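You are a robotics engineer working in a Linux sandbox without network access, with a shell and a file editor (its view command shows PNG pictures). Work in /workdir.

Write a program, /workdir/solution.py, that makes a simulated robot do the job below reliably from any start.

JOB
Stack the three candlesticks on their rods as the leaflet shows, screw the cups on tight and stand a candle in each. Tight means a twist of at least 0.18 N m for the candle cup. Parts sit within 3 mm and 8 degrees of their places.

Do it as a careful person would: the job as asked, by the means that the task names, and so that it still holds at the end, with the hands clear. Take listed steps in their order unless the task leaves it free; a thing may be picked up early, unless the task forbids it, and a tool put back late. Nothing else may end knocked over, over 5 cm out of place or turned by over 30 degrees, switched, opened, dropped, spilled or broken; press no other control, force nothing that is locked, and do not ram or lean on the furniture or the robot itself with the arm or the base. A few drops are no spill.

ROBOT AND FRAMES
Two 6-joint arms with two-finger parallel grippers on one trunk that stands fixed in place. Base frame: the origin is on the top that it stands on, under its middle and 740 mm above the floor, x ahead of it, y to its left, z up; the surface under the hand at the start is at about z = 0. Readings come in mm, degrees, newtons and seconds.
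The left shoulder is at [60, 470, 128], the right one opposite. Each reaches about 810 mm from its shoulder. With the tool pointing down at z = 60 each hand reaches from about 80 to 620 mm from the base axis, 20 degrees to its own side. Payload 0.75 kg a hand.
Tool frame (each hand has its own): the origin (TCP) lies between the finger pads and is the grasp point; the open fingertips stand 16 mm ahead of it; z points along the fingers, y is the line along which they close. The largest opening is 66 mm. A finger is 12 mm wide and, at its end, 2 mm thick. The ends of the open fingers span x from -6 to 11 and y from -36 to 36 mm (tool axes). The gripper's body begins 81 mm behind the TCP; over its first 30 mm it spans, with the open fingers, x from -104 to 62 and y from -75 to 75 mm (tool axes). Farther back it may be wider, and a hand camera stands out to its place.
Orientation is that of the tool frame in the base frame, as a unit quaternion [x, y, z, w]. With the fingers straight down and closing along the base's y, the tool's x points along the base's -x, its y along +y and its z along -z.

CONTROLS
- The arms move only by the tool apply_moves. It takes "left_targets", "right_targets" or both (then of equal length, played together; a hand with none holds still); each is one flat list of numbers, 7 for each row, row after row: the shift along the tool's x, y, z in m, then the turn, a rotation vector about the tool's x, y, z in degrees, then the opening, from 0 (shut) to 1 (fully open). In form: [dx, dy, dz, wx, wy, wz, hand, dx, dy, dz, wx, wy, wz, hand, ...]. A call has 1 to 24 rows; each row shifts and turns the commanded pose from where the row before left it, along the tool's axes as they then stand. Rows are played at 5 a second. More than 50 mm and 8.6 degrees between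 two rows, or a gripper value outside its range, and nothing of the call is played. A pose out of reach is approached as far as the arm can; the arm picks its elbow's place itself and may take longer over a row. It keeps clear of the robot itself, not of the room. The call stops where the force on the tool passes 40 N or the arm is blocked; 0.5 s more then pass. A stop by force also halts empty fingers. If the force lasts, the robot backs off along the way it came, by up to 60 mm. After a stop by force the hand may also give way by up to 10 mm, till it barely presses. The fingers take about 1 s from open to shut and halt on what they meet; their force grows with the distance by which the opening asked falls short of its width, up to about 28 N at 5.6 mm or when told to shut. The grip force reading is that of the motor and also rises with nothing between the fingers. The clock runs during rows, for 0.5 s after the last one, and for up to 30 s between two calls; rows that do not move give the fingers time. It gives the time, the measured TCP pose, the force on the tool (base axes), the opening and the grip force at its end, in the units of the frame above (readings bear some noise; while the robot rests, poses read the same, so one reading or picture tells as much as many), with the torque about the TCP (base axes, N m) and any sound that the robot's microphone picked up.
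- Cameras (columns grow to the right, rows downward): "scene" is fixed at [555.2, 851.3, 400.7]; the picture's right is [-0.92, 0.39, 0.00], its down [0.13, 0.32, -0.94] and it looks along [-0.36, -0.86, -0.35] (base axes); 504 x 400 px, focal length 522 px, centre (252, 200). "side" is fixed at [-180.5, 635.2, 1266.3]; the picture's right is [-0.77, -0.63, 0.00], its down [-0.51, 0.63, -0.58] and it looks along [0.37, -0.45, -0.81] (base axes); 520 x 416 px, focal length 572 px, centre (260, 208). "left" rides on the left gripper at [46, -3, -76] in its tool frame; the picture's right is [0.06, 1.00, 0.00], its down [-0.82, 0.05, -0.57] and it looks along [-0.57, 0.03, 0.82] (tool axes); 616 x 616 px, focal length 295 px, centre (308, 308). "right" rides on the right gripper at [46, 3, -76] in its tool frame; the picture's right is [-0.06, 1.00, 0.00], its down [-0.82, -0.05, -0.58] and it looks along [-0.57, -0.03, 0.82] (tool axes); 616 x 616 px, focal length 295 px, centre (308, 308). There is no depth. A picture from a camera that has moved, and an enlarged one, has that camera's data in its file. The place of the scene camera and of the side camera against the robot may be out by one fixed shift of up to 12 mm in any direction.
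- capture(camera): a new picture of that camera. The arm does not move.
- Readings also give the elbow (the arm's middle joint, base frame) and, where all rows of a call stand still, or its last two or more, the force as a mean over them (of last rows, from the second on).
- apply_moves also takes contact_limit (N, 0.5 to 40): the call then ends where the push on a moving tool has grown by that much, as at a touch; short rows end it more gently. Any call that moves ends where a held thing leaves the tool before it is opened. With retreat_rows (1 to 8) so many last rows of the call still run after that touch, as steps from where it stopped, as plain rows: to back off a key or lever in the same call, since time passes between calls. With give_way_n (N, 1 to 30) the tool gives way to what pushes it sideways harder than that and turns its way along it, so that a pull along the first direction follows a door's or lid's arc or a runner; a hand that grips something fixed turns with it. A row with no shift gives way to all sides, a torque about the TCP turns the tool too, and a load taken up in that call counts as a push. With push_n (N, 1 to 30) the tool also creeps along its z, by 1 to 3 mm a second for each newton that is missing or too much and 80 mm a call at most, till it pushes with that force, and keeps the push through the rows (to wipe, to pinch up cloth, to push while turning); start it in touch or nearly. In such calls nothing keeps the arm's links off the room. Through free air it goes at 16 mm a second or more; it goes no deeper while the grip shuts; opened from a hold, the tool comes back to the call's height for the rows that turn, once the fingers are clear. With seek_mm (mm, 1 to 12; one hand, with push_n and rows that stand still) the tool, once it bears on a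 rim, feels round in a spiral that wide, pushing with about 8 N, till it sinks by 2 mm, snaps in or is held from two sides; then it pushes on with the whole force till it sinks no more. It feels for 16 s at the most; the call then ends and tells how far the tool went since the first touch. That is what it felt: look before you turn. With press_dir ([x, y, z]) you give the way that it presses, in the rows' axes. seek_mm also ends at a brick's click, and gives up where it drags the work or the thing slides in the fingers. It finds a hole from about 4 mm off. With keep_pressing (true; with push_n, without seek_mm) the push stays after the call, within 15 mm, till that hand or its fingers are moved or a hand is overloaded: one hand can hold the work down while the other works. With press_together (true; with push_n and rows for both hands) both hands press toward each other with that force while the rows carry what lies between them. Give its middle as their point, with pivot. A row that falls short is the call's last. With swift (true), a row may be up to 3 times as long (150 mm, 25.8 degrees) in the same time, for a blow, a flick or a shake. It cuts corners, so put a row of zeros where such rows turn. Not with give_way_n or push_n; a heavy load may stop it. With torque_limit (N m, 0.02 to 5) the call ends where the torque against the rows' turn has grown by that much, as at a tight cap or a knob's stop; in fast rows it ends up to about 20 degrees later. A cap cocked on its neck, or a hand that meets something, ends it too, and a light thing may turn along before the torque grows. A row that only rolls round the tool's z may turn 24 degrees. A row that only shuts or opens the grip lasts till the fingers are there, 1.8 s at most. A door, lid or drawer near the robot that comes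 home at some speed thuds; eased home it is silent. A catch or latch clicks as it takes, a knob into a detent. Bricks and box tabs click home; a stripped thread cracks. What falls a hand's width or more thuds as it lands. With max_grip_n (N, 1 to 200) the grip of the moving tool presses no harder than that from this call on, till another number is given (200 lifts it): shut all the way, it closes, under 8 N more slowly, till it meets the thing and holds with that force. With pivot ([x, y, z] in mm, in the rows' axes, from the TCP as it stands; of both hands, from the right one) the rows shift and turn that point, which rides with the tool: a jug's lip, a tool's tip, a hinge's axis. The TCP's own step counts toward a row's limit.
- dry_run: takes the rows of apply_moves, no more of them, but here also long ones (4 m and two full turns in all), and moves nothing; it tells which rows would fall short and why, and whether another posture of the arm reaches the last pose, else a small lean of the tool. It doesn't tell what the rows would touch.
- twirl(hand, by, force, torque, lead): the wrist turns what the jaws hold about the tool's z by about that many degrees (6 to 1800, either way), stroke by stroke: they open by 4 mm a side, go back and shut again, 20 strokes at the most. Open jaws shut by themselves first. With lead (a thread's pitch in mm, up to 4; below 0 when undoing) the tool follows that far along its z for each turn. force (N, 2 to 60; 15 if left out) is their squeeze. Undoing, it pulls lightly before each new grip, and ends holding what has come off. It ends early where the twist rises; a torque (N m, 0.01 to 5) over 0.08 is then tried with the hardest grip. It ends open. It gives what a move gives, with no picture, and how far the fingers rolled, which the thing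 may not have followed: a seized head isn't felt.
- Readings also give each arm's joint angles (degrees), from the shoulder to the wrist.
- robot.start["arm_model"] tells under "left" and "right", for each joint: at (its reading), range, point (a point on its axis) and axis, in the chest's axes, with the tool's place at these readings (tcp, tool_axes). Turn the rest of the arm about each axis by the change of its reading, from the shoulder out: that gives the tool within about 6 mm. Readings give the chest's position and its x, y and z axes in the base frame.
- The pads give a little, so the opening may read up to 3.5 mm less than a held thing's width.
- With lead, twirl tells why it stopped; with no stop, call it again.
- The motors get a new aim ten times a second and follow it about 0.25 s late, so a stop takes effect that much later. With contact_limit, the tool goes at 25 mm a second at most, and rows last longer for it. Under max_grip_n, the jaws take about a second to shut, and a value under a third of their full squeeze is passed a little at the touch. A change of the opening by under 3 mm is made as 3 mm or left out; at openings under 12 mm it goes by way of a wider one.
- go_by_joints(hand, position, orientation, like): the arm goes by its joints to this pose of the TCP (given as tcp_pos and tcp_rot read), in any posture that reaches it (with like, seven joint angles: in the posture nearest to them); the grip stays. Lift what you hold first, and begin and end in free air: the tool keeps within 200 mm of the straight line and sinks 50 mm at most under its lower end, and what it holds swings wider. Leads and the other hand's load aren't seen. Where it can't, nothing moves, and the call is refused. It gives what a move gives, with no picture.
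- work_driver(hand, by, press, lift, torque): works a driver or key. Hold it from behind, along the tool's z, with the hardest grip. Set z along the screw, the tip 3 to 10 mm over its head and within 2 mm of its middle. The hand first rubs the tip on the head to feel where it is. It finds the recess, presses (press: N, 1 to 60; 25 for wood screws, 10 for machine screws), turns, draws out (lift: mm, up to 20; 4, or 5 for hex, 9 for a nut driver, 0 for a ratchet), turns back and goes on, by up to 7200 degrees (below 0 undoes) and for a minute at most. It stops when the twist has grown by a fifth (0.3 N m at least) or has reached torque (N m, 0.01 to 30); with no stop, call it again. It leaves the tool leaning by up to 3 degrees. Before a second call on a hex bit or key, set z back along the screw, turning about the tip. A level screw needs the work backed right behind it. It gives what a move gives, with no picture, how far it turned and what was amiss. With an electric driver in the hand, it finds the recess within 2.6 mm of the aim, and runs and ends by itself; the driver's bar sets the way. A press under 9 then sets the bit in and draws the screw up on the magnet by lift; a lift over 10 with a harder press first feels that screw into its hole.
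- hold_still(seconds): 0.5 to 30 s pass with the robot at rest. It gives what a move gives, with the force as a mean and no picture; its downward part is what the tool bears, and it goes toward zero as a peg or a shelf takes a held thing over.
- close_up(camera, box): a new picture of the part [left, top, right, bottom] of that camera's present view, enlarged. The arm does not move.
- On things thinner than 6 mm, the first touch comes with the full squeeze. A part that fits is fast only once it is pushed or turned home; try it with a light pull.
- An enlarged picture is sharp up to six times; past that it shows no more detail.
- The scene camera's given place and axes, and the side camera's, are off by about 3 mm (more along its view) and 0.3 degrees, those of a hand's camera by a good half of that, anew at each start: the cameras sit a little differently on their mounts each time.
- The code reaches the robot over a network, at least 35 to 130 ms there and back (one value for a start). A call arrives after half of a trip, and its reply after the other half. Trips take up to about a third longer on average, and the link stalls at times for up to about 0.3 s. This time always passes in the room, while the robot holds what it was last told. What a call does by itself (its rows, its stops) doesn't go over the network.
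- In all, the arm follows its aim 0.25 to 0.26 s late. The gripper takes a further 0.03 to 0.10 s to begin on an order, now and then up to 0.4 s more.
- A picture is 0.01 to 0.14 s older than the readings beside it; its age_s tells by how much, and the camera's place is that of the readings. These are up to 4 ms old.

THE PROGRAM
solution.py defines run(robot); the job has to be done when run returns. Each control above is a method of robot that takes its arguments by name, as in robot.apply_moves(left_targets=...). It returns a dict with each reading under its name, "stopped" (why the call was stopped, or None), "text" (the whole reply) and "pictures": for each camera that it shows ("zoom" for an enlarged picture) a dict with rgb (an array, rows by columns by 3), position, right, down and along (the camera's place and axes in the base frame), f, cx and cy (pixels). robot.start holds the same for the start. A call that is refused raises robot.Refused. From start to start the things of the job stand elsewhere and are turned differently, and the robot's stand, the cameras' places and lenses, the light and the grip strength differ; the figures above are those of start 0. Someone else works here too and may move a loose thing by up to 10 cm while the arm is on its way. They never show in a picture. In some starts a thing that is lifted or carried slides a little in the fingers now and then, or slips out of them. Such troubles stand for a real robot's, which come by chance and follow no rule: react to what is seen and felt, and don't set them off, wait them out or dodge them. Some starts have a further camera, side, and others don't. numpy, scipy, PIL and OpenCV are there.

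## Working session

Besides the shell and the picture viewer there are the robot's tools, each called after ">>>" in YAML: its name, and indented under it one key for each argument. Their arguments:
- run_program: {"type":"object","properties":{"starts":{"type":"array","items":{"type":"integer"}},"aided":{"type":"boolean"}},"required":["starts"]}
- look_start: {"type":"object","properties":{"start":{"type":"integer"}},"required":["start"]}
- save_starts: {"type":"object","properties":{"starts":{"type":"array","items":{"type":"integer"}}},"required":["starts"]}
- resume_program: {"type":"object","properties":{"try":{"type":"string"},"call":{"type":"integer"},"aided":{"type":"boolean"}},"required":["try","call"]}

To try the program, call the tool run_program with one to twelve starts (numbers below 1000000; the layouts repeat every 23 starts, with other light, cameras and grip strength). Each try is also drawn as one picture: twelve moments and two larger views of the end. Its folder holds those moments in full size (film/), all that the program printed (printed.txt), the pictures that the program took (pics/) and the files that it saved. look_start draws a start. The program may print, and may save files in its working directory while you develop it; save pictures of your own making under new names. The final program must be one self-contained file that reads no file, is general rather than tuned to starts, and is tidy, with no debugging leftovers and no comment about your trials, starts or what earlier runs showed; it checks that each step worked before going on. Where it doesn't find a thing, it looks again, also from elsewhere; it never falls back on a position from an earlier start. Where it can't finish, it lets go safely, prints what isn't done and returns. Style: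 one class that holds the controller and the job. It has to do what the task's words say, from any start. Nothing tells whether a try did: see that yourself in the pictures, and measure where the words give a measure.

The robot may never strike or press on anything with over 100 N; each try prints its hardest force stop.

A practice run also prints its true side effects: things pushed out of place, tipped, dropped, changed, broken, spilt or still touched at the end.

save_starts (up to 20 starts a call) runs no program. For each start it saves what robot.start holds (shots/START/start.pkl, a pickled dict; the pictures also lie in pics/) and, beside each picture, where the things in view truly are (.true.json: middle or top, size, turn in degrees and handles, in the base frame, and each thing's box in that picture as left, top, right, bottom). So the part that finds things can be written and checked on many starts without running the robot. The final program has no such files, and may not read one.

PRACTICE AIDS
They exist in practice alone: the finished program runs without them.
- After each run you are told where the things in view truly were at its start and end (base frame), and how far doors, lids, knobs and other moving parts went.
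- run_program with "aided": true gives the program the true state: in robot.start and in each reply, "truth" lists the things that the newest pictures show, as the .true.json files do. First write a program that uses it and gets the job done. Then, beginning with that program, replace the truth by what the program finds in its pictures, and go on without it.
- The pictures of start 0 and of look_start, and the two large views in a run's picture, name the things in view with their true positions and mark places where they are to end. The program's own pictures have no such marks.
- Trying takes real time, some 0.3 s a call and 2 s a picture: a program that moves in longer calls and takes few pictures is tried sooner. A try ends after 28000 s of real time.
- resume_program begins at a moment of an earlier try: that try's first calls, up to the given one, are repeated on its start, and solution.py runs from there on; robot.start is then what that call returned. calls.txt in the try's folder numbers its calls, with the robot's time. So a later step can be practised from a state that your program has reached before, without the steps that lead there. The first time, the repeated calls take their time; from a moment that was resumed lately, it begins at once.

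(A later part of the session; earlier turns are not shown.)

```bash
cd /workdir; wc -l src/*; cat src/10_head.py src/20_model.py src/25_motion.py
```

```text
  263 src/10_head.py
   62 src/20_model.py
  110 src/25_motion.py
  293 src/30_vision.py
  131 src/40_survey.py
  121 src/45_map.py
  237 src/50_plan.py
  147 src/55_find.py
  369 src/60_handle.py
   83 src/70_job.py
    5 src/90_run.py
 1821 total
"""Builds the candlestick set with two arms and their hand cameras.

The arms survey the table and calibrate themselves on the parts they see. Each part is then
measured from close by, picked up, measured in the fingers, put on its rod and looked at again.
Lengths are in mm; angles are in radians inside the arm model and in degrees elsewhere.
"""
from contextlib import suppress
from functools import lru_cache, partial
from itertools import chain, product
from types import SimpleNamespace as Record

import cv2
import numpy as np
from numpy.lib.stride_tricks import sliding_window_view
from scipy.ndimage import gaussian_filter1d
from scipy.optimize import linear_sum_assignment
from scipy.spatial.distance import pdist, squareform
from scipy.spatial.transform import Rotation

UP = np.array([0.0, 0.0, 1.0])

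# The arms.
SIDE = {"left": 1, "right": -1}
SHOULDER = {hand: np.array([60.0, 470.0 * side, 128.0]) for hand, side in SIDE.items()}
UPPER_ARM, FOREARM, TOOL, BEND = 305.85, 300.0, 199.7, np.radians(11.22)
WAIST = {"left": (-76, 64), "right": (-64, 76)}
LOW = {hand: np.radians([low, -95, 27, -150, 12, -166]) for hand, (low, _) in WAIST.items()}
HIGH = {hand: np.radians([high, 66, 170, 150, 122, 166]) for hand, (_, high) in WAIST.items()}
FULL_GAP, FINGER_TIP, PAD_X, PALM = 66.0, 16.0, 2.0, 81.0
FINGER_CORNER = np.array([8.7, 0.0, 14.5])

# The hand as balls (x, y, z, radius) in tool axes; a finger's y counts from its pad.
FINGER = np.array([(-2.7, 1.5, 14, 1.5), (7.2, 1.5, 14, 1.5), (-4, 4, 0, 4), (8, 4, 0, 4),
                   (-10, 7, -20, 7), (12, 7, -20, 7), (-18, 11, -42, 11), (0, 11, -42, 11),
                   (18, 11, -42, 11), (-15, 12, -65, 12), (15, 12, -65, 12)])
BODY = np.array([(x, y, -95, 14) for x in (-12, 12) for y in (-62, -38, -13, 13, 38, 62)]
                + [(x, y, -101, 14) for x in (-45, -73, -102) for y in (-10, 10)]
                + [(x, y, z, 11) for x, z in ((55, -74), (63, -88)) for y in (-14, 14)]
                + [(-92, 0, -125, 24), (-50, 0, -125, 24), (42, 0, -108, 22), (0, 0, -130, 42),
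                   (0, 0, -165, 42), (0, 0, -200, 44)])

# Places to look from, as x, y, z, heading and lean of the left hand; the right one mirrors them.
PARKING = (260, 470, 290, 0, 0)
LOOKOUTS = [(180, 270, 300, 0, 0), (290, 250, 300, 0, 8), (400, 230, 300, 0, 14),
            (400, 400, 280, 10, 10), (260, 420, 260, -10, 0), (300, 300, 270, -90, 5),
            (300, 120, 270, -70, 15), (250, 100, 270, -10, 0), (380, 120, 270, -30, 10),
            (360, 200, 260, 100, 5), (330, 220, 270, -150, 0), (330, 470, 260, 60, 0)]

# The set. The leaflet's steps name a kind of part and the rods that get one (1 is the middle).
STEPS = [("foot", (0, 1, 2)), ("spool", (1,)), ("large bead", (0, 1, 2)), ("disc", (0, 1, 2)),
         ("small bead", (1,)), ("plate", (0, 1, 2)), ("cup", (0, 1, 2)), ("candle", (0, 1, 2))]
COUNT = {kind: len(rods) for kind, rods in STEPS}
MAT_TOP, PLANK_TOP, RACK_TOP, LEAFLET_TOP = 9.0, 41.0, 41.0, 270.0
WALL_GAP = 190.0
MAT_SIZE, PLANK_SIZE, RACK_SIZE, LEAFLET_WIDTH = (900, 350), (300, 90), (175, 40), 420
LEAFLET_SLOPE = np.tan(np.radians(30))
ROD_SPACING, ROD_TIPS = 100.0, (130.0, 185.0, 130.0)
CUP_DEPTH, THREAD_LEAD_IN = 16.0, 6.0
# Twists in N m: the one that shows that a cup has met its plate, and those to tighten it with.
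SNUG, TIGHT = 0.08, (0.26, 0.26, 0.23, 0.2, 0.18)


def bored(outside):
    """The section (radius, height about the middle) of a turned part with a chamfered bore."""
    top = outside[-1][1]
    return np.array([(4.5, 1), (5.5, 0), *outside, (5.5, top), (4.5, top - 1)]) - [0, top / 2]


def arc(radius, flat, rise, base, start):
    """A rounded flank that ends in a flat of the given radius."""
    angles = np.linspace(start, 1, 7 - 6 * start) * np.arccos(flat / radius)
    return list(zip(radius * np.cos(angles), base + rise * np.sin(angles) / np.sin(angles[-1])))


SECTION = {
    "foot": bored([(27, 0), (27, 8.4), (25, 10.5), *arc(22, 12, 13.5, 10.5, 0)]),
    "spool": bored([(19, 0), (20, 1), (20, 8), (11, 8), (11, 26), (20, 26), (20, 33), (19, 34)]),
    "large bead": bored(arc(19, 10.15, 16, 16, -1)),
    "disc": bored([(20, 0), (22, 2), (22, 10), (20, 12)]),
    "small bead": bored(arc(14, 9.3, 10.5, 10.5, -1)),
    "plate": bored([(26, 0), (27, 1), (27, 9), (26, 10)]),
    "cup": np.array([(0, -16.5), (16.1, -16.5), (16.1, 14.4), (17, 14.4), (17, 16.5), (12.4, 16.5),
                     (11.4, 15.5), (11.4, 0.5), (0, 0.5)]),
    "candle": np.array([(0, -40), (11, -40), (11, 29.6), (3, 40), (0, 40)]),
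    "rod": np.array([(0, -30), (4.02, -30), (4.02, -14), (4, -14), (4, -2.7), (2.94, 0), (0, 0)]),
    "ball": np.array([(18.5 * np.sin(t), -18.5 * np.cos(t)) for t in np.linspace(0, np.pi, 17)]),
}
RADIUS = {kind: section[:, 0].max() for kind, section in SECTION.items()}
HALF = {kind: section[:, 1].max() for kind, section in SECTION.items()}
REVERSIBLE = ("spool", "large bead", "disc", "small bead", "plate")

# Where the pads touch a part: along its axis from its middle, and along the fingers from the TCP.
GRIP = {"foot": (-6.8, 13.5), "spool": (12, 9), "large bead": (0, 6), "disc": (0.5, 12.5),
        "small bead": (0, 9), "plate": (0.5, 13.5), "cup": (7, 6), "candle": (19, 11),
        "rod": (-55, 8)}
# The angles between the fingers and a part's axis with which it may be held.
TILTS = (0, 10, 20, 30, 40, 50, 60, 75, 90, 115, -15, -40, -50, -75, -90, -115)
HOVER = 50.0

# Colours against the mat: range of brightness, then middle and spread of warmth and of redness.
COLOUR = {
    "foot": (-0.2, 1.0, -0.31, 0.07, -0.01, 0.03),
    "spool": (-0.9, 0.8, -0.38, 0.16, -0.165, 0.06),
    "large bead": (-0.6, 0.8, 0.05, 0.15, -0.035, 0.04),
    "disc": (-1.6, -0.15, -0.42, 0.10, 0.01, 0.06),
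    "small bead": (-1.5, 0.2, 0.42, 0.25, 0.36, 0.14),
    "plate": (-0.4, 1.0, -0.42, 0.07, 0.0, 0.03),
    "cup": (-2.4, -0.3, -0.38, 0.13, 0.01, 0.08),
    "candle": (-0.3, 1.0, -0.22, 0.09, -0.03, 0.03),
}

# The plan view of the table: its corner, the size of a cell and the number of cells.
PLAN_CORNER, PLAN_CELL, PLAN_SHAPE = np.array([20.0, -720.0]), 2.5, (576, 296)
MARGIN = 80


def unit(v):
    v = np.asarray(v, float)
    return v / np.maximum(np.linalg.norm(v, axis=-1, keepdims=True), 1e-9)


def cross(a, b):
    return a[..., [1, 2, 0]] * b[..., [2, 0, 1]] - a[..., [2, 0, 1]] * b[..., [1, 2, 0]]


def turn(axis, angle):
    """Rotation matrices about axis 0, 1 or 2 for an array of angles in radians."""
    angle = np.asarray(angle, float)
    i, j = (axis + 1) % 3, (axis + 2) % 3
    out = np.zeros(angle.shape + (3, 3))
    out[..., axis, axis] = 1
    out[..., i, i] = out[..., j, j] = np.cos(angle)
    out[..., j, i] = np.sin(angle)
    out[..., i, j] = -out[..., j, i]
    return out


def frame(axis, toward=(1, 0.01, 0.02)):
    """Axes with z along `axis` and x as near to `toward` as may be."""
    z = unit(axis)
    y = unit(cross(z, np.asarray(toward, float) + 1e-6))
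    return np.array([cross(y, z), y, z]).T


def angle_between(a, b):
    return np.degrees(np.arccos(np.clip(unit(a) @ unit(b), -1, 1)))


def swing(a, b):
    """The least rotation that takes direction a to direction b."""
    return Rotation.from_rotvec(unit(cross(a, b)) * np.radians(angle_between(a, b))).as_matrix()


def cone(axis, width, step):
    """Directions about `step` degrees apart, up to `width` degrees from the axis."""
    count = int(4 * np.pi / np.radians(step) ** 2)
    z = 1 - (2 * np.arange(count) + 1) / count
    z = z[z > np.cos(np.radians(width))]
    around, r = np.arange(len(z)) * 2.39996, np.sqrt(1 - z * z)
    return np.vstack([unit(axis), np.c_[r * np.cos(around), r * np.sin(around), z] @ frame(axis).T])


def ring(count, span=360):
    """Level directions, evenly spaced."""
    return turn(2, np.radians(np.arange(count) * span / count))[:, :, 0]


def facing_down(heading, lean=0.0):
    """The tool pointing down, its camera behind it and its fingers leaning ahead."""
    return turn(2, np.radians(heading)) @ turn(1, np.pi - np.radians(lean))


def prism(centre, top, radius=0.0, size=(0, 0), yaw=0.0, slope=0.0):
    """An obstacle that stands on the table: a rounded box, which may lean along its second side."""
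    return np.array([centre[0], centre[1], top, radius, size[0] / 2, size[1] / 2, yaw, slope])


def distances(points, prisms):
    """From each of the points to each of the prisms; below zero inside."""
    x, y, top, radius, half_length, half_width, yaw, slope = np.float32(prisms).reshape(-1, 8).T
    px, py, pz = np.moveaxis(np.float32(points)[..., None], -2, 0)
    u = abs((px - x) * np.cos(yaw) + (py - y) * np.sin(yaw)) - half_length
    v = abs((py - y) * np.cos(yaw) - (px - x) * np.sin(yaw) - slope * pz) - half_width

    def corner(a, b):
        return np.hypot(np.maximum(a, 0), np.maximum(b, 0)) + np.minimum(np.maximum(a, b), 0)

    return corner(corner(u, v) - radius, pz - top)


def within(section, r, z):
    """Which of the points (r, z) lie inside the section."""
    a, b = section, np.roll(section, -1, 0)
    z = z[..., None]
    slope = (b[:, 0] - a[:, 0]) / np.where(b[:, 1] == a[:, 1], 1, b[:, 1] - a[:, 1])
    crossed = ((a[:, 1] > z) != (b[:, 1] > z)) & (a[:, 0] + (z - a[:, 1]) * slope > r[..., None])
    return crossed.sum(-1) % 2 == 1


@lru_cache(None)
def contour(kind, polar, distance):
    """A turned part's visible creases and silhouette in its own axes: points, tangents and
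    the length of picture line that they stand for, summed up."""
    section = SECTION[kind]
    eye = distance * np.array([max(np.sin(np.radians(polar)), 1e-5), 0, np.cos(np.radians(polar))])
    edge = np.roll(section, -1, 0) - section
    along = unit(edge)
    normal = along[:, ::-1] * [1, -1]
    gap, rows = 0.5 if kind == "rod" else 1.0, []
    for i, (r, z) in enumerate(section):
        if r < 0.3:
            continue
        count = int(r * 2 * np.pi / gap)
        around = (np.arange(count) + 0.5) * 2 * np.pi / count
        before, after = (n[0] * (eye[0] * np.cos(around) - r) + n[1] * (eye[2] - z) > 0
                         for n in (normal[i - 1], normal[i]))
        shown = before | after if along[i - 1] @ along[i] < 0.93 else before != after
        rows += [(r, z, angle, 0, 0, 1) for angle in around[shown]]
        if normal[i, 0] < 0.05:
            continue
        count = max(1, round(np.linalg.norm(edge[i]) / gap))
        r, z = (section[i] + edge[i] * (np.arange(count)[:, None] + 0.5) / count).T
        cosine = (r - normal[i, 1] * (eye[2] - z) / normal[i, 0]) / eye[0]
        rows += [(r[k], z[k], side * np.arccos(cosine[k]), *along[i], 0)
                 for side in (1, -1) for k in np.nonzero(abs(cosine) < 0.95)[0]]
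    r, z, angle, outward, upward, round_ = np.array(rows).T
    c, s = np.cos(angle), np.sin(angle)
    points = np.c_[r * c, r * s, z]
    tangents = np.c_[outward * c - round_ * s, outward * s + round_ * c, upward]
    rays = unit(eye - points)
    sight = points[:, None] + rays[:, None] * np.geomspace(1, 64, 24)[:, None]
    hidden = within(section, np.hypot(sight[..., 0], sight[..., 1]), sight[..., 2]).sum(1) > 1
    shown = ~hidden & ((z > -29.9) | (kind != "rod"))
    apart = squareform(pdist(rays[shown] * distance, "sqeuclidean")) / gap**2
    return points[shown], tangents[shown], np.cumsum(1.4 / np.exp(-apart / 0.6).sum(1))


class CandlestickBuilder:
    """The controller of both arms and the job that they do."""

    def __init__(self, robot):
        self.robot = robot
        self.state = robot.start
        self.random = np.random.default_rng(0)
        self.arms = {hand: self.new_arm(hand) for hand in SIDE}
        self.parts, self.rods, self.groups = [], [], []
        self.rods_known, self.lost, self.chosen, self.shunned = False, [], [], []
        self.mat = self.plank = prism((350, 0), 0.0)
        self.fixtures = [prism((350, 0), max(ROD_TIPS), size=(600, 1200))]
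        columns, rows = np.meshgrid(np.arange(PLAN_SHAPE[1]), np.arange(PLAN_SHAPE[0]))
        self.cells = np.dstack([columns, rows]) * PLAN_CELL + PLAN_CORNER

    def new_arm(self, hand):
        picture = self.state["pictures"][hand]
        position, rotation = self.read_pose(hand)
        axes = np.array([picture["right"], picture["down"], picture["along"]])
        left, _, right = np.linalg.svd(axes @ rotation)
        return Record(
            eye=(picture["position"] - position) @ rotation, gaze=left @ right,
            eye_shift=np.zeros(3), errors=np.zeros((4, 6)), mat_colour=np.zeros(3),
            fingers=np.zeros(picture["rgb"].shape[:2], bool), lens=picture,
            aim=None, command=None, trim=np.zeros(3), heading=np.ones(6), farthest=np.zeros(6),
            gap=FULL_GAP, load=None, parked=False)

    # ---- The arm model -------------------------------------------------------------------

    @staticmethod
    def links(hand, q):
        """Elbow, wrist, TCP and tool axes of a flawless arm at joint angles q."""
        waist = turn(2, q[..., 0])
        elbow = SHOULDER[hand] + (waist @ turn(1, q[..., 1] + BEND))[..., 2] * UPPER_ARM
        forearm = waist @ turn(1, q[..., 1] + q[..., 2] - np.pi / 2)
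        wrist = elbow + forearm[..., 0] * FOREARM
        tool = forearm @ turn(0, q[..., 3]) @ turn(1, q[..., 4]) @ turn(0, q[..., 5])
        tool = tool @ turn(1, np.pi / 2)
        return elbow, wrist, wrist + tool[..., 2] * TOOL, tool

    @staticmethod
    def angles(hand, position, rotation):
        """Joint angles of a flawless arm; out of reach, its elbow comes out straight."""
        x, y, z = np.moveaxis(position - rotation[..., 2] * TOOL - SHOULDER[hand], -1, 0)
        span = np.sqrt(x * x + y * y + z * z)
        inner = np.clip((UPPER_ARM**2 + span**2 - FOREARM**2) / (2 * UPPER_ARM * span), -1, 1)
        knee = np.clip((UPPER_ARM**2 + FOREARM**2 - span**2) / (2 * UPPER_ARM * FOREARM), -1, 1)
        waist = np.arctan2(y, x)
        shoulder = np.arctan2(np.hypot(x, y), z) - np.arccos(inner) - BEND
        elbow = BEND + np.pi - np.arccos(knee)
        forearm = turn(2, waist) @ turn(1, shoulder + elbow - np.pi / 2)
        m = np.swapaxes(forearm, -1, -2) @ rotation @ turn(1, -np.pi / 2)
        return np.stack([waist, shoulder, elbow, np.arctan2(m[..., 1, 0], -m[..., 2, 0]),
                         np.arccos(np.clip(m[..., 0, 0], -1, 1)),
                         np.arctan2(m[..., 0, 1], m[..., 0, 2])], -1)

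    def pose(self, hand, q, errors=None):
        """Where the tool truly is when the joints read q."""
        errors = self.arms[hand].errors if errors is None else errors
        true = q + errors[0] + errors[1] * np.sin(q) + errors[2] * np.cos(q)
        position, rotation = self.links(hand, true)[2:]
        base = Rotation.from_rotvec(errors[3, :3]).as_matrix()
        position = (position - SHOULDER[hand]) @ base.T + SHOULDER[hand] + errors[3, 3:]
        return position, base @ rotation

    def solve(self, hand, position, rotation):
        """The joint readings that put the tool at a true pose, and whether they can be had."""
        errors = self.arms[hand].errors
        base = Rotation.from_rotvec(errors[3, :3]).as_matrix()
        position = (position - SHOULDER[hand] - errors[3, 3:]) @ base + SHOULDER[hand]
        q = true = self.angles(hand, position, base.T @ rotation)
        for _ in range(3):
            q = true - errors[0] - errors[1] * np.sin(q) - errors[2] * np.cos(q)
        usable = ((q > LOW[hand]) & (q < HIGH[hand])).all(-1) & (true[..., 2] > LOW[hand][2] - 0.04)
        return q, usable

    def read_pose(self, hand):
        return (np.array(self.state[hand + "_tcp_pos"]),
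                Rotation.from_quat(self.state[hand + "_tcp_rot"]).as_matrix())

    def joints(self, hand):
        return self.angles(hand, *self.read_pose(hand))

    def tool(self, hand):
        return self.pose(hand, self.joints(hand))

    def finger_gap(self, hand):
        return self.state[hand + "_finger_gap"]

    # ---- Moving the soft joints ----------------------------------------------------------

    @staticmethod
    def lag(q, heading):
        """How far the joints rest from their command, by their load and the way they moved."""
        elbow = UPPER_ARM * np.sin(q[1] + BEND)
        lean = np.sin(q[1] + q[2] + q[4])
        load = (2.46 * elbow + 1.5 * FOREARM * np.sin(q[1] + q[2]) + 77 * lean) / 100
        sag = np.array([0, 0.135 + 0.1425 * load, 0.35, 0, 0.6 * lean, 0])
        play = np.array([0.12, 0.485 + 0.0625 * load, 0.33, 0.08, 0.18, 0.2])
        return np.radians(sag - play * heading)

    def step_sizes(self, hand, path):
        """The length of each step of a joint path, as a share of the longest row."""
        position, rotation = self.links(hand, path)[2:]
        turns = Rotation.from_matrix(np.swapaxes(rotation[:-1], 1, 2) @ rotation[1:]).magnitude()
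        shifts = np.linalg.norm(np.diff(position, axis=0), axis=1)
        rolls_only = abs(np.diff(path[:, :5], axis=0)).max(1) < 1e-9
        return np.maximum(shifts / 48, np.degrees(turns) / np.where(rolls_only, 23, 8.2))

    def paced(self, hand, corners, speed, ease=True):
        """A joint path through the corners, in steps of at most `speed` rows."""
        path = np.vstack([np.linspace(a, b, 8, endpoint=False)
                          for a, b in zip(corners, corners[1:])] + [corners[-1]])
        run = np.r_[0, np.cumsum(self.step_sizes(hand, path) + 1e-9)]
        count = np.arange(1, int(run[-1] / speed) + (4 if ease else 2))
        pace = np.minimum(np.minimum(count, count[::-1] * 0.75), 3) if ease else count * 0 + 1.0
        marks = np.cumsum(pace) / pace.sum() * run[-1]
        return np.array([np.interp(marks, run, column) for column in path.T]).T

    def play(self, hand, commands, **options):
        """Sends commanded joint angles as rows; gives the reason if they were cut short."""
        arm = self.arms[hand]
        commands = np.vstack([arm.command, commands])
        counts = np.ceil(self.step_sizes(hand, commands) * 1.02 + 1e-6).astype(int)
        commands = np.vstack([arm.command] + [np.linspace(a, b, count + 1)[1:] for a, b, count
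                                              in zip(commands, commands[1:], counts)])
        position, rotation = self.links(hand, commands)[2:]
        back = np.swapaxes(rotation[:-1], 1, 2)
        rows = np.c_[np.einsum("nij,nj->ni", back, np.diff(position, axis=0)) / 1000,
                     Rotation.from_matrix(back @ rotation[1:]).as_rotvec(degrees=True),
                     np.full(len(back), arm.gap / FULL_GAP)]
        arm.parked, arm.command = False, commands[-1]
        for first in range(0, len(rows), 24):
            targets = {hand + "_targets": rows[first:first + 24].ravel().tolist()}
            self.state = self.robot.apply_moves(**targets, **options)
            if self.state["stopped"] or "out of reach" in self.state["text"]:
                self.take_stock(hand)
                return self.state["stopped"] or "out of reach"
        return None

    def take_stock(self, hand):
        """Goes on from the joint readings, after a move that the robot ended by itself."""
        arm = self.arms[hand]
        arm.aim = arm.farthest = self.joints(hand)
        arm.command, arm.trim = arm.aim - self.lag(arm.aim, 0), np.zeros(3)

    def relax(self, hand, sink=0.0):
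        """Has the joints bear the arm's weight where they are, or press lightly by aiming lower."""
        arm, (position, rotation) = self.arms[hand], self.tool(hand)
        arm.aim = arm.farthest = self.solve(hand, position - UP * sink, rotation)[0]
        arm.trim = np.zeros(3)
        self.play(hand, [arm.aim - self.lag(arm.aim, 0)])

    def twist(self, hand, angle, speed, **options):
        """Rolls the wrist alone to an angle."""
        arm = self.arms[hand]
        arm.aim = arm.farthest = np.append(arm.aim[:5], angle)
        path = self.paced(hand, [arm.command, np.append(arm.command[:5], angle)], speed)
        return self.play(hand, path, **options)

    def drive(self, hand, corners, speed=0.8, **options):
        """Takes the joints through the corners, making up for their sag and their play."""
        arm, commands = self.arms[hand], []
        for q in self.paced(hand, [arm.aim, *corners], speed):
            ahead = (q - arm.farthest) * arm.heading
            arm.heading = np.where(ahead < -0.0007, -arm.heading, arm.heading)
            arm.farthest = np.where((ahead > 0) | (ahead < -0.0007), q, arm.farthest)
            commands.append(q - self.lag(q, arm.heading))
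        arm.aim = corners[-1]
        return self.play(hand, commands + commands[-1:], **options)

    def line(self, hand, position, rotation, speed=0.4, **options):
        """Moves the tool straight to a true pose, with the trim that the last moves called for."""
        arm = self.arms[hand]
        start, facing = self.pose(hand, arm.aim)
        shift, turned = position + arm.trim - start, Rotation.from_matrix(rotation @ facing.T)
        shares = np.linspace(0, 1, int(np.linalg.norm(shift) / 10) + 2)[1:, None]
        facings = Rotation.from_rotvec(shares * turned.as_rotvec()).as_matrix() @ facing
        corners = self.solve(hand, start + shares * shift, facings)[0]
        slack = np.radians([0.8, 3, 10, 3, 3, 3])
        corners = np.clip(corners, LOW[hand] - slack, HIGH[hand] + slack)
        return self.drive(hand, list(corners), speed, **options)

    def sync(self, hand):
        """Makes the commanded pose known again, in free air."""
        arm = self.arms[hand]
        self.take_stock(hand)
        position, rotation = self.links(hand, arm.command)[2:]
        with suppress(self.robot.Refused):
            self.state = self.robot.go_by_joints(
                hand=hand, position=position.tolist(), like=self.state[hand + "_joint angles"],
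                orientation=Rotation.from_matrix(rotation).as_quat().tolist())

    def set_gap(self, hand, gap, **options):
        """Opens or shuts the fingers and waits for them."""
        arm = self.arms[hand]
        arm.gap = min(gap, FULL_GAP)
        self.play(hand, [arm.command] * 2, **options)
```

```bash
cd /workdir; cat src/30_vision.py src/40_survey.py
```

```text
    # ---- Pictures ------------------------------------------------------------------------

    def view_of(self, hand, picture):
        """A picture of a hand camera, with the joint readings at which it was taken."""
        return self.register(Record(hand=hand, q=self.joints(hand), rgb=picture["rgb"], f=picture["f"],
                                    middle=np.array([picture["cx"], picture["cy"]])))

    def capture(self, hand):
        return self.view_of(hand, self.robot.capture(camera=hand)["pictures"][hand])

    def enlarge(self, hand, centre, reach):
        """An enlarged picture of all within `reach` of a point; None if that is out of view."""
        lens = self.view_of(hand, self.arms[hand].lens)
        size = lens.rgb.shape[0]
        middle = self.project(lens, centre)
        if self.depth(lens, centre) < 40 or middle.min() < 0 or middle.max() > size:
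            return None
        rim = self.project(lens, centre + reach * ring(12) @ frame(centre - lens.eye).T)
        side = int(np.clip(np.ptp(rim, axis=0).max(), size / 6 + 1, size))
        corner = np.clip((rim.min(0) + rim.max(0) - side) / 2, 0, size - side).astype(int)
        reply = self.robot.close_up(camera=hand, box=[*corner.tolist(), *(corner + side).tolist()])
        return self.view_of(hand, reply["pictures"]["zoom"])

    def register(self, view):
        """Gives the view its camera's true place, as far as the calibration knows it."""
        arm = self.arms[view.hand]
        view.tcp, view.tool = self.pose(view.hand, view.q)
        view.eye = view.tcp + view.tool @ (arm.eye + arm.eye_shift)
        view.axes = arm.gaze @ view.tool.T
        return view

    @staticmethod
    def project(view, points):
        seen = (points - view.eye) @ view.axes.T
        return seen[..., :2] / np.maximum(seen[..., 2:], 1e-3) * view.f + view.middle

    @staticmethod
    def ray(view, pixel):
        return np.append((pixel - view.middle) / view.f, 1) @ view.axes

    @staticmethod
    def depth(view, points):
        return (points - view.eye) @ view.axes[2]

    def cut_out(self, view, centre, reach, grain):
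        """The picture within `reach` of a point, with pixels no finer than `grain` mm."""
        corners = self.project(view, centre + reach * cone(UP, 180, 40))
        size = np.array(view.rgb.shape[1::-1])
        low = np.clip(corners.min(0) - 4, 0, size - 16).astype(int)
        high = np.clip(corners.max(0) + 4, low + 16, size).astype(int)
        rgb = view.rgb[low[1]:high[1], low[0]:high[0]]
        scale = min(1.0, max(self.depth(view, centre) / view.f / grain, 0.1))
        rgb = cv2.resize(rgb, None, fx=scale, fy=scale, interpolation=cv2.INTER_AREA)
        return Record(**{**vars(view), "rgb": rgb, "f": view.f * scale,
                         "middle": (view.middle - low) * scale})

    def tint(self, view):
        """Brightness, warmth and redness of each pixel against the mat."""
        r, g, b = cv2.split(np.log(cv2.blur(view.rgb.astype(np.float32), (3, 3)) + 8))
        tint = np.dstack([(r + g + b) / 3, r - b, r - g - 0.45 * (r - b)])
        return tint - self.arms[view.hand].mat_colour.astype(np.float32)

    @staticmethod
    def likeness(tint, kind):
        dark, bright, warm, warm_spread, red, red_spread = COLOUR[kind]
        off = ((tint[..., 1] - warm) / warm_spread) ** 2 + ((tint[..., 2] - red) / red_spread) ** 2
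        return np.exp(-off / 2) * ((tint[..., 0] > dark) & (tint[..., 0] < bright))

    def flatten(self, view, image, height, farthest=520):
        """An image laid onto the plan view at some height, and the cells that it covers."""
        points = np.dstack([self.cells, np.full(PLAN_SHAPE, height)])
        pixels = (self.project(view, points) - 0.5).astype(np.float32)
        free = cv2.remap(np.uint8(~self.arms[view.hand].fingers), pixels, None, cv2.INTER_NEAREST)
        covered = (free > 0) & (np.linalg.norm(points - view.eye, axis=-1) < farthest)
        return cv2.remap(image.astype(np.float32), pixels, None, cv2.INTER_LINEAR), covered

    # ---- Fitting a part's outline to a picture -------------------------------------------

    def outline(self, view, kind, centre, axis, gap=2.0):
        """A part's outline: offsets from its centre, pixels and their normals."""
        sight = view.eye - centre
        axes = frame(axis, sight)
        distance = 1.25 ** round(np.log(np.linalg.norm(sight)) / np.log(1.25))
        points, tangents, length = contour(kind, 3 * round(angle_between(sight, axis) / 3), distance)
        taken = np.searchsorted(length, np.arange(gap / 2, length[-1], gap))
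        points, tangents = points[taken] @ axes.T, tangents[taken] @ axes.T
        pixels = self.project(view, centre + points)
        ahead = unit(self.project(view, centre + points + tangents * 0.1) - pixels)
        return points, pixels, ahead[:, ::-1] * [1, -1]

    @staticmethod
    def edges(view, blur):
        """Edge strength times the cosine and the sine of twice the edge's direction."""
        light = cv2.GaussianBlur(np.log(view.rgb.astype(np.float32) + 25), (0, 0), blur)
        gx, gy = cv2.Scharr(light, -1, 1, 0) / 32, cv2.Scharr(light, -1, 0, 1) / 32
        cosine, sine = (gx * gx - gy * gy).mean(2), (2 * gx * gy).mean(2)
        power = np.hypot(cosine, sine) + 1e-12
        around = cv2.blur(np.sqrt(power), (7, 7))
        ridge = np.maximum(np.sqrt(power) - 0.8 * around, 0)
        weight = ridge / (ridge + max(0.006, np.median(around)) + 0.5 * around) / power
        return cosine * weight, sine * weight

    def soft_edges(self, view):
        return [np.pad(cv2.GaussianBlur(m, (0, 0), 1), MARGIN) for m in self.edges(view, 0.8)]

    @staticmethod
    def doubled(normals):
        return normals[:, 0] ** 2 - normals[:, 1] ** 2, 2 * normals[:, 0] * normals[:, 1]

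    def sweep(self, edges, pixels, normals, reach):
        """The best score of an outline shifted by up to `reach` pixels, and that shift."""
        at = np.floor(pixels).astype(int) - reach + MARGIN
        inside = ((at >= 0) & (at < np.array(edges[0].shape[::-1]) - 2 * reach)).all(1)
        size = (2 * reach + 1,) * 2
        scores = sum(np.tensordot(weight[inside].astype(np.float32),
                                  sliding_window_view(m, size)[at[inside, 1], at[inside, 0]], 1)
                     for m, weight in zip(edges, self.doubled(normals)))
        row, column = np.unravel_index(scores.argmax(), size)
        return scores[row, column] / len(pixels), np.array([column, row]) - reach

    def refine(self, view, edges, kind, centre, axis, spreads, upright=False):
        """Moves and turns an outline onto the edges."""
        size, half = np.linalg.norm(SECTION[kind], axis=1).max(), 30
        for spread in spreads:
            points, pixels, normals = self.outline(view, kind, centre, axis)
            scale = spread * view.f / self.depth(view, centre)
            step = max(0.35, scale / 10)
            across = pixels[:, None] + normals[:, None] * np.arange(-half, half + 1)[:, None] * step
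            across = (across - 0.5).astype(np.float32)
            profiles = sum(cv2.remap(m, across, None, cv2.INTER_LINEAR) * weight[:, None]
                           for m, weight in zip(edges, self.doubled(normals)))
            sight = centre - view.eye
            shifts = np.array([*frame(sight).T[:2], sight / RADIUS[kind]])
            tilts = frame(axis).T[:2] / size * (not upright)
            moves = [*shifts, cross(tilts[0], points), cross(tilts[1], points)]
            slopes = np.array([((self.project(view, centre + points + m * 0.01) - pixels)
                                * normals).sum(1) for m in moves]) * 100 / step
            values, vectors = np.linalg.eigh(slopes @ slopes.T / len(points))
            whiten = (vectors / np.sqrt(values + values.max() * 0.03)).T
            rows, best = np.arange(len(points)), np.zeros(5)

            def score(trials, table):
                whole, rest = np.divmod(np.clip(trials @ slopes + half, 0, 2 * half - 1e-3), 1)
                whole = whole.astype(int)
                return (table[rows, whole] * (1 - rest) + table[rows, whole + 1] * rest).mean(-1)

            for width in np.geomspace(scale / step * 0.35, 0.15, 8):
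                trials = best + self.random.normal(size=(100, 5)) @ whiten * width
                table = gaussian_filter1d(profiles, max(width * 1.2, 0.7), axis=1)
                best = trials[np.argsort(-score(trials, table))[:10]].mean(0)
            centre = centre + best[:3] @ shifts
            axis = unit(axis + cross(best[3:] @ tilts, axis))
        quality = score(best, profiles)
        return Record(kind=kind, centre=centre, axis=axis, score=quality,
                      evidence=(quality - 0.15) * len(points))

    def locate(self, view, kind, guess, axes, reach, scales=(0.95, 1, 1.05), upright=False):
        """The pose near a guess, and about one of the axes, that fits the picture best."""
        extent = np.linalg.norm(SECTION[kind], axis=1).max() * 1.15 + reach
        coarse = self.cut_out(view, guess, extent, 0.3 if kind == "rod" else 0.7)
        edges, depth = self.soft_edges(coarse), self.depth(view, guess)
        reach = min(int(reach * coarse.f / depth) + 1, MARGIN - 10)
        trials = []
        for scale in scales:
            centre = view.eye + (guess - view.eye) * scale
            for axis in axes:
                _, pixels, normals = self.outline(coarse, kind, centre, axis, 3.5)
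                score, shift = self.sweep(edges, pixels, normals, reach)
                ray = self.ray(coarse, self.project(coarse, centre) + shift)
                trials.append((score * np.sqrt(len(pixels)), view.eye + ray * depth * scale, axis))
        trials.sort(key=lambda trial: -trial[0])
        fine = self.cut_out(view, trials[0][1], extent, 0.08 if kind == "rod" else 0.15)
        edges = self.edges(fine, 1.0 if depth / fine.f < 0.5 else 0.8)
        first = 0.6 if kind == "rod" else 1.2
        fit = max((self.refine(fine, edges, kind, *trial[1:], (first,), upright)
                   for trial in trials[:5]), key=lambda fit: fit.evidence)
        fit = self.refine(fine, edges, kind, fit.centre, fit.axis, (first * 0.7, first * 0.35), upright)
        if kind in REVERSIBLE and fit.axis[2] < 0:
            fit.axis = -fit.axis
        fit.colour = self.colour_match(coarse, kind, fit.centre, fit.axis)
        fit.view, fit.seen = view, view.axes @ (fit.centre - view.eye)
        fit.seen_axis = view.axes @ fit.axis
        return fit

    def inspect(self, hand, kind, guess, axes, reach, least=0.19, colour=0.0, **options):
        """Takes an enlarged picture of a part and fits its pose; None if it is not there."""
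        view = self.enlarge(hand, guess, np.linalg.norm(SECTION[kind], axis=1).max() + reach)
        fit = view and self.locate(view, kind, guess, axes, reach, **options)
        return fit if fit and fit.score > least and fit.colour >= colour else None

    def colour_match(self, view, kind, centre, axis):
        """How well the colours within an outline suit the kind of part, from 0 to 1."""
        mask = np.zeros(view.rgb.shape[:2], np.uint8)
        pixels = self.outline(view, kind, centre, axis, 4.0)[1]
        cv2.fillConvexPoly(mask, cv2.convexHull(np.clip(pixels, -999, 1999).astype(np.int32)), 1)
        if kind not in COLOUR or not mask.any():
            return 1.0
        return float(self.likeness(self.tint(view)[mask > 0], kind).mean())

    # ---- Finding parts in a wide picture -------------------------------------------------

    def patches(self, view, likeness, radius, height):
        """Places where a patch of about that radius stands out in a likeness map."""
        plan, covered = self.flatten(view, likeness, height)
        plan = plan * covered
        inner, outer = (round(radius * k / PLAN_CELL) | 1 for k in (1.5, 3.6))
        contrast = cv2.blur(plan, (inner, inner)) - cv2.blur(plan, (outer, outer))
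        contrast = cv2.GaussianBlur(contrast, (0, 0), 1.5)
        peaks = (contrast > 0.17) & (contrast == cv2.dilate(contrast, np.ones((outer, outer))))
        return [np.append(cell, height) for cell in self.cells[peaks & covered]]

    def round_shapes(self, view, height):
        """Places where the edges show a ball of a large bead's size."""
        edges, found = self.soft_edges(view), []
        covered = self.flatten(view, view.rgb[..., 0], height)[1]
        near = cv2.dilate(np.uint8(covered), np.ones((21, 21)))[::24, ::24] > 0
        for cell in self.cells[::24, ::24][near]:
            centre = np.append(cell, height)
            depth = max(self.depth(view, centre), 60)
            outline = self.outline(view, "ball", centre, view.eye - centre, 3.0)
            score, shift = self.sweep(edges, *outline[1:], min(int(36 * view.f / depth), 60))
            ray = self.ray(view, self.project(view, centre) + shift)
            point = view.eye + ray * (height - view.eye[2]) / min(ray[2], -0.1)
            if score > 0.11 and all(np.linalg.norm(point - other) > 10 for other in found):
                found.append(point)
        return found

    @staticmethod
    def postures(kind):
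        """The axes about which a loose part of this kind can rest."""
        if kind == "candle":
            return np.vstack([cone(UP, 30, 8), ring(45)])
        axes = [cone(UP, 30, 13)]
        if kind not in REVERSIBLE:
            axes.append(-UP)
        if kind not in ("foot", "disc", "plate"):
            axes.append(ring(18) if kind == "cup" else ring(9, 180))
        return np.vstack(axes)

    def guesses(self, view, kind, tint, level):
        """Where a part may rest at about a level: a centre, the axes to try and how far to search."""
        likeness, axes = self.likeness(tint, kind), self.postures(kind)
        if kind == "candle":
            return ([(tip - UP * 34, axes[axes[:, 2] > 0.5], 22)
                     for tip in self.patches(view, likeness, 10, level + 72)]
                    + [(middle, axes[axes[:, 2] < 0.5], 32)
                       for middle in self.patches(view, likeness, 16, level + 4)])
        if kind == "large bead":
            smooth = cv2.blur(likeness, (15, 15))
            pixels = [(p, np.clip(self.project(view, p), 0, len(smooth) - 1).astype(int))
                      for p in self.round_shapes(view, level + 13)]
            return [(p, axes, 6) for p, (column, row) in pixels if smooth[row, column] > 0.35]
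        places = self.patches(view, likeness, RADIUS[kind], level - 2 + HALF[kind])
        return [(place, axes, 10) for place in places]

    def in_sight(self, view, fit):
        """The share of a part's outline that is in the picture and clear of the fingers."""
        fingers = self.arms[view.hand].fingers
        pixels = self.outline(view, fit.kind, fit.centre, fit.axis, 4.0)[1]
        inside = ((pixels > 0) & (pixels < fingers.shape[::-1])).all(1)
        column, row = pixels[inside].astype(int).T
        return (~fingers[row, column]).sum() / len(pixels)

    @staticmethod
    def distinct(fits):
        """Of the fits that lie on one line of sight, the best."""
        kept = []
        for fit in sorted(fits, key=lambda fit: -fit.evidence * fit.colour ** 0.5):
            if all(np.linalg.norm(cross(unit(fit.seen), other.seen)) > 16 for other in kept):
                kept.append(fit)
        return kept

    def spot(self, view, kinds, wanted=lambda point: True, levels=(MAT_TOP,)):
        """The parts of these kinds in the wide picture just taken, each confirmed enlarged."""
        tint, rough, sure = self.tint(view), [], []
        for kind, level in product(kinds, levels):
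            for guess, axes, reach in self.guesses(view, kind, tint, level):
                if 70 < guess[0] < 600 and abs(guess[1]) < 650 and wanted(guess):
                    fit = self.locate(view, kind, guess, axes, reach, (0.95, 1.03))
                    if (fit.score > 0.235 and fit.colour > 0.2 and self.in_sight(view, fit) > 0.8
                            and np.linalg.norm(fit.seen) < 480):
                        rough.append(fit)
        for fit in self.distinct(rough):
            close = self.enlarge(view.hand, fit.centre, HALF[fit.kind] + RADIUS[fit.kind] + 8)
            if close is None:
                continue
            rivals = [other for other in rough if other.evidence > 0.6 * fit.evidence
                      and np.linalg.norm(cross(unit(fit.seen), other.seen)) < 16]
            for rival in {other.kind: other for other in rivals + [fit]}.values():
                axes = np.vstack([rival.axis, self.postures(rival.kind)])
                sure.append(self.locate(close, rival.kind, rival.centre, axes, 8, (0.97, 1.02)))
        return self.distinct([fit for fit in sure if fit.score > 0.22 and fit.colour > 0.2])

    # ---- Calibration ---------------------------------------------------------------------

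    def calibrate_camera(self, hand, views):
        """Finds the open fingers in the pictures, and from them where the camera sits."""
        arm, view = self.arms[hand], views[0]
        stack = np.sort([np.log(v.rgb[..., 0] + 8.0) for v in views], 0)
        backlit = np.exp(stack[len(views) // 2:].mean(0)).astype(np.float32)
        rays, levels = [], []
        for side in (-1, 1):
            corner = view.tcp + view.tool @ (FINGER_CORNER + [0, side * FULL_GAP / 2, 0])
            left, top = self.project(view, corner).astype(int) - 30
            patch = cv2.resize(backlit[top:top + 60, left:left + 60], None, fx=4, fy=4,
                               interpolation=cv2.INTER_CUBIC)
            levels.append(np.percentile(patch, [8, 60]).mean())
            rows, columns = np.nonzero(patch < levels[-1])
            ahead = -rows - 0.8 * side * columns
            tip = ahead > ahead.max() - 2
            pixel = (np.array([columns[tip].mean(), rows[tip].mean()]) + 0.5) / 4 + [left, top]
            rays.append(self.ray(view, pixel) @ view.tool)
        lengths = np.linalg.lstsq(np.array([-rays[0], rays[1]]).T, [0, FULL_GAP, 0], rcond=None)[0]
        shift = FINGER_CORNER - arm.eye - lengths @ rays / 2
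        if np.linalg.norm(shift) < 9:
            arm.eye_shift = shift
        dark = np.uint8(backlit < np.mean(levels))
        dark[:200] = 0
        dark = cv2.morphologyEx(dark, cv2.MORPH_CLOSE, np.ones((61, 61)))
        arm.fingers = cv2.dilate(dark, np.ones((7, 7))) > 0
        middle = (abs(self.cells[..., 0] - 345) < 135) & (abs(self.cells[..., 1] + 40) < 340)
        flats = [self.flatten(v, self.tint(v), MAT_TOP) for v in views]
        arm.mat_colour += np.median(np.vstack([tint[seen & middle] for tint, seen in flats]), 0)

    @staticmethod
    def resting_height(kind, axis):
        """The height of a part's centre over its lowest point."""
        r, z = SECTION[kind].T
        return (r * np.hypot(axis[0], axis[1]) - z * axis[2]).max()

    def expected_height(self, thing):
        """The height at which the centre of an upright thing should be."""
        if thing.kind == "rod":
            return min(ROD_TIPS, key=lambda tip: abs(tip - thing.centre[2]))
        return HALF[thing.kind] + (self.floor(thing.centre) if self.rods else MAT_TOP)

    def update(self, sighting):
        """Brings a sighting up to date with the calibration."""
        view = self.register(sighting.view)
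        sighting.centre = view.eye + sighting.seen @ view.axes
        sighting.axis = sighting.seen_axis @ view.axes

    @staticmethod
    def weight(sighting):
        return sighting.score ** 2 * 400 / np.linalg.norm(sighting.seen)

    def group(self, sightings, radius):
        """Gathers sightings of the same part, the best supported part first."""
        def same(a, b):
            offset = a.centre - b.centre
            return a.kind == b.kind and np.linalg.norm(offset * [1, 1, 0.5]) < radius

        weights = np.array([self.weight(s) for s in sightings])
        linked = np.array([[same(a, b) for b in sightings] for a in sightings])
        left, groups = np.ones(len(sightings), bool), []
        while left.any():
            support = (linked & left) @ weights * left
            members = linked[support.argmax()] & left
            left &= ~members
            seen = [sightings[i] for i in np.nonzero(members)[0]]
            agreed = [sum(self.weight(b) for b in seen if abs(a.axis @ b.axis) > 0.99) for a in seen]
            best = seen[int(np.argmax(agreed + weights[members]))]
            axes = [s.axis * np.sign(s.axis @ best.axis) * self.weight(s)
                    for s in seen if abs(s.axis @ best.axis) > 0.99]
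            groups.append(Record(
                kind=best.kind, sightings=seen, support=support.max(), axis=unit(sum(axes)),
                centre=np.average([s.centre for s in seen], 0, weights[members])))
        return groups

    def adjust(self, groups, rounds=6):
        """Fits both arms' errors so that all sightings of each part agree."""
        sightings = [s for g in groups for s in g.sightings]
        owner = np.array([i for i, g in enumerate(groups) for _ in g.sightings])
        seen = np.array([s.seen for s in sightings])
        distance = np.linalg.norm(seen, axis=1)
        across = np.array([frame(v).T for v in seen])
        sure = np.array([min(s.score / 0.35, 1) ** 2 for s in sightings])
        size = np.array([RADIUS[s.kind] for s in sightings])
        lateral = 0.25 + distance / 700
        radial = lateral * (1 + distance / size / 4)
        scale = sure[:, None] / np.c_[lateral, lateral, radial]
        flat = np.array([g.axis[2] > 0.99 for g in groups])
        rest = np.array([self.expected_height(g) for g in groups])
        prior = np.radians([[1.0, 2, 2.5, 2.5, 2.5, 2.5], [0.6] * 6, [0.6] * 6, [0.6] * 6])
        prior[3, 3:] = 5.0
        prior = np.tile(prior.ravel(), 2)
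        picks = {hand: np.array([s.view.hand == hand for s in sightings]) for hand in SIDE}
        q = np.array([s.view.q for s in sightings])

        def residuals(x):
            centres, local = x[48:].reshape(-1, 3), np.zeros_like(seen)
            for errors, (hand, pick) in zip((x[:48] * prior).reshape(2, 4, 6), picks.items()):
                arm = self.arms[hand]
                position, rotation = self.pose(hand, q[pick], errors)
                offset = np.einsum("nij,ni->nj", rotation, centres[owner[pick]] - position)
                local[pick] = (offset - arm.eye - arm.eye_shift) @ arm.gaze.T
            misfit = np.einsum("nij,nj->ni", across, local - seen) * scale
            return np.r_[misfit.ravel(), (centres[:, 2] - rest)[flat] / 0.5, x[:48]]

        x = np.r_[np.ravel([arm.errors for arm in self.arms.values()]) / prior,
                  np.ravel([g.centre for g in groups])]
        for tolerance in np.geomspace(12, 1.5, rounds):
            now = residuals(x)
            slopes = np.array([residuals(x + step) - now for step in np.eye(len(x)) * 1e-3]).T * 1e3
            trust = 1 / (1 + (now / tolerance) ** 2)
            trust[-48:] = 1
            weighted = slopes.T * trust
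            x -= np.linalg.solve(weighted @ slopes + np.eye(len(x)) * 1e-5, weighted @ now)
        for arm, errors in zip(self.arms.values(), (x[:48] * prior).reshape(2, 4, 6)):
            arm.errors = errors
        for group, centre in zip(groups, x[48:].reshape(-1, 3)):
            group.centre = centre
        for sighting in sightings:
            self.update(sighting)

    def calibrate_arms(self, sightings):
        """Calibrates both arms on the sightings, and gives the parts that these show."""
        for radius in (40, 20, 10):
            groups = [g for g in self.group(sightings, radius) if len(g.sightings) > 1]
            self.adjust(groups)
            for sighting in sightings:
                self.update(sighting)
        return self.group(sightings, 12)
```

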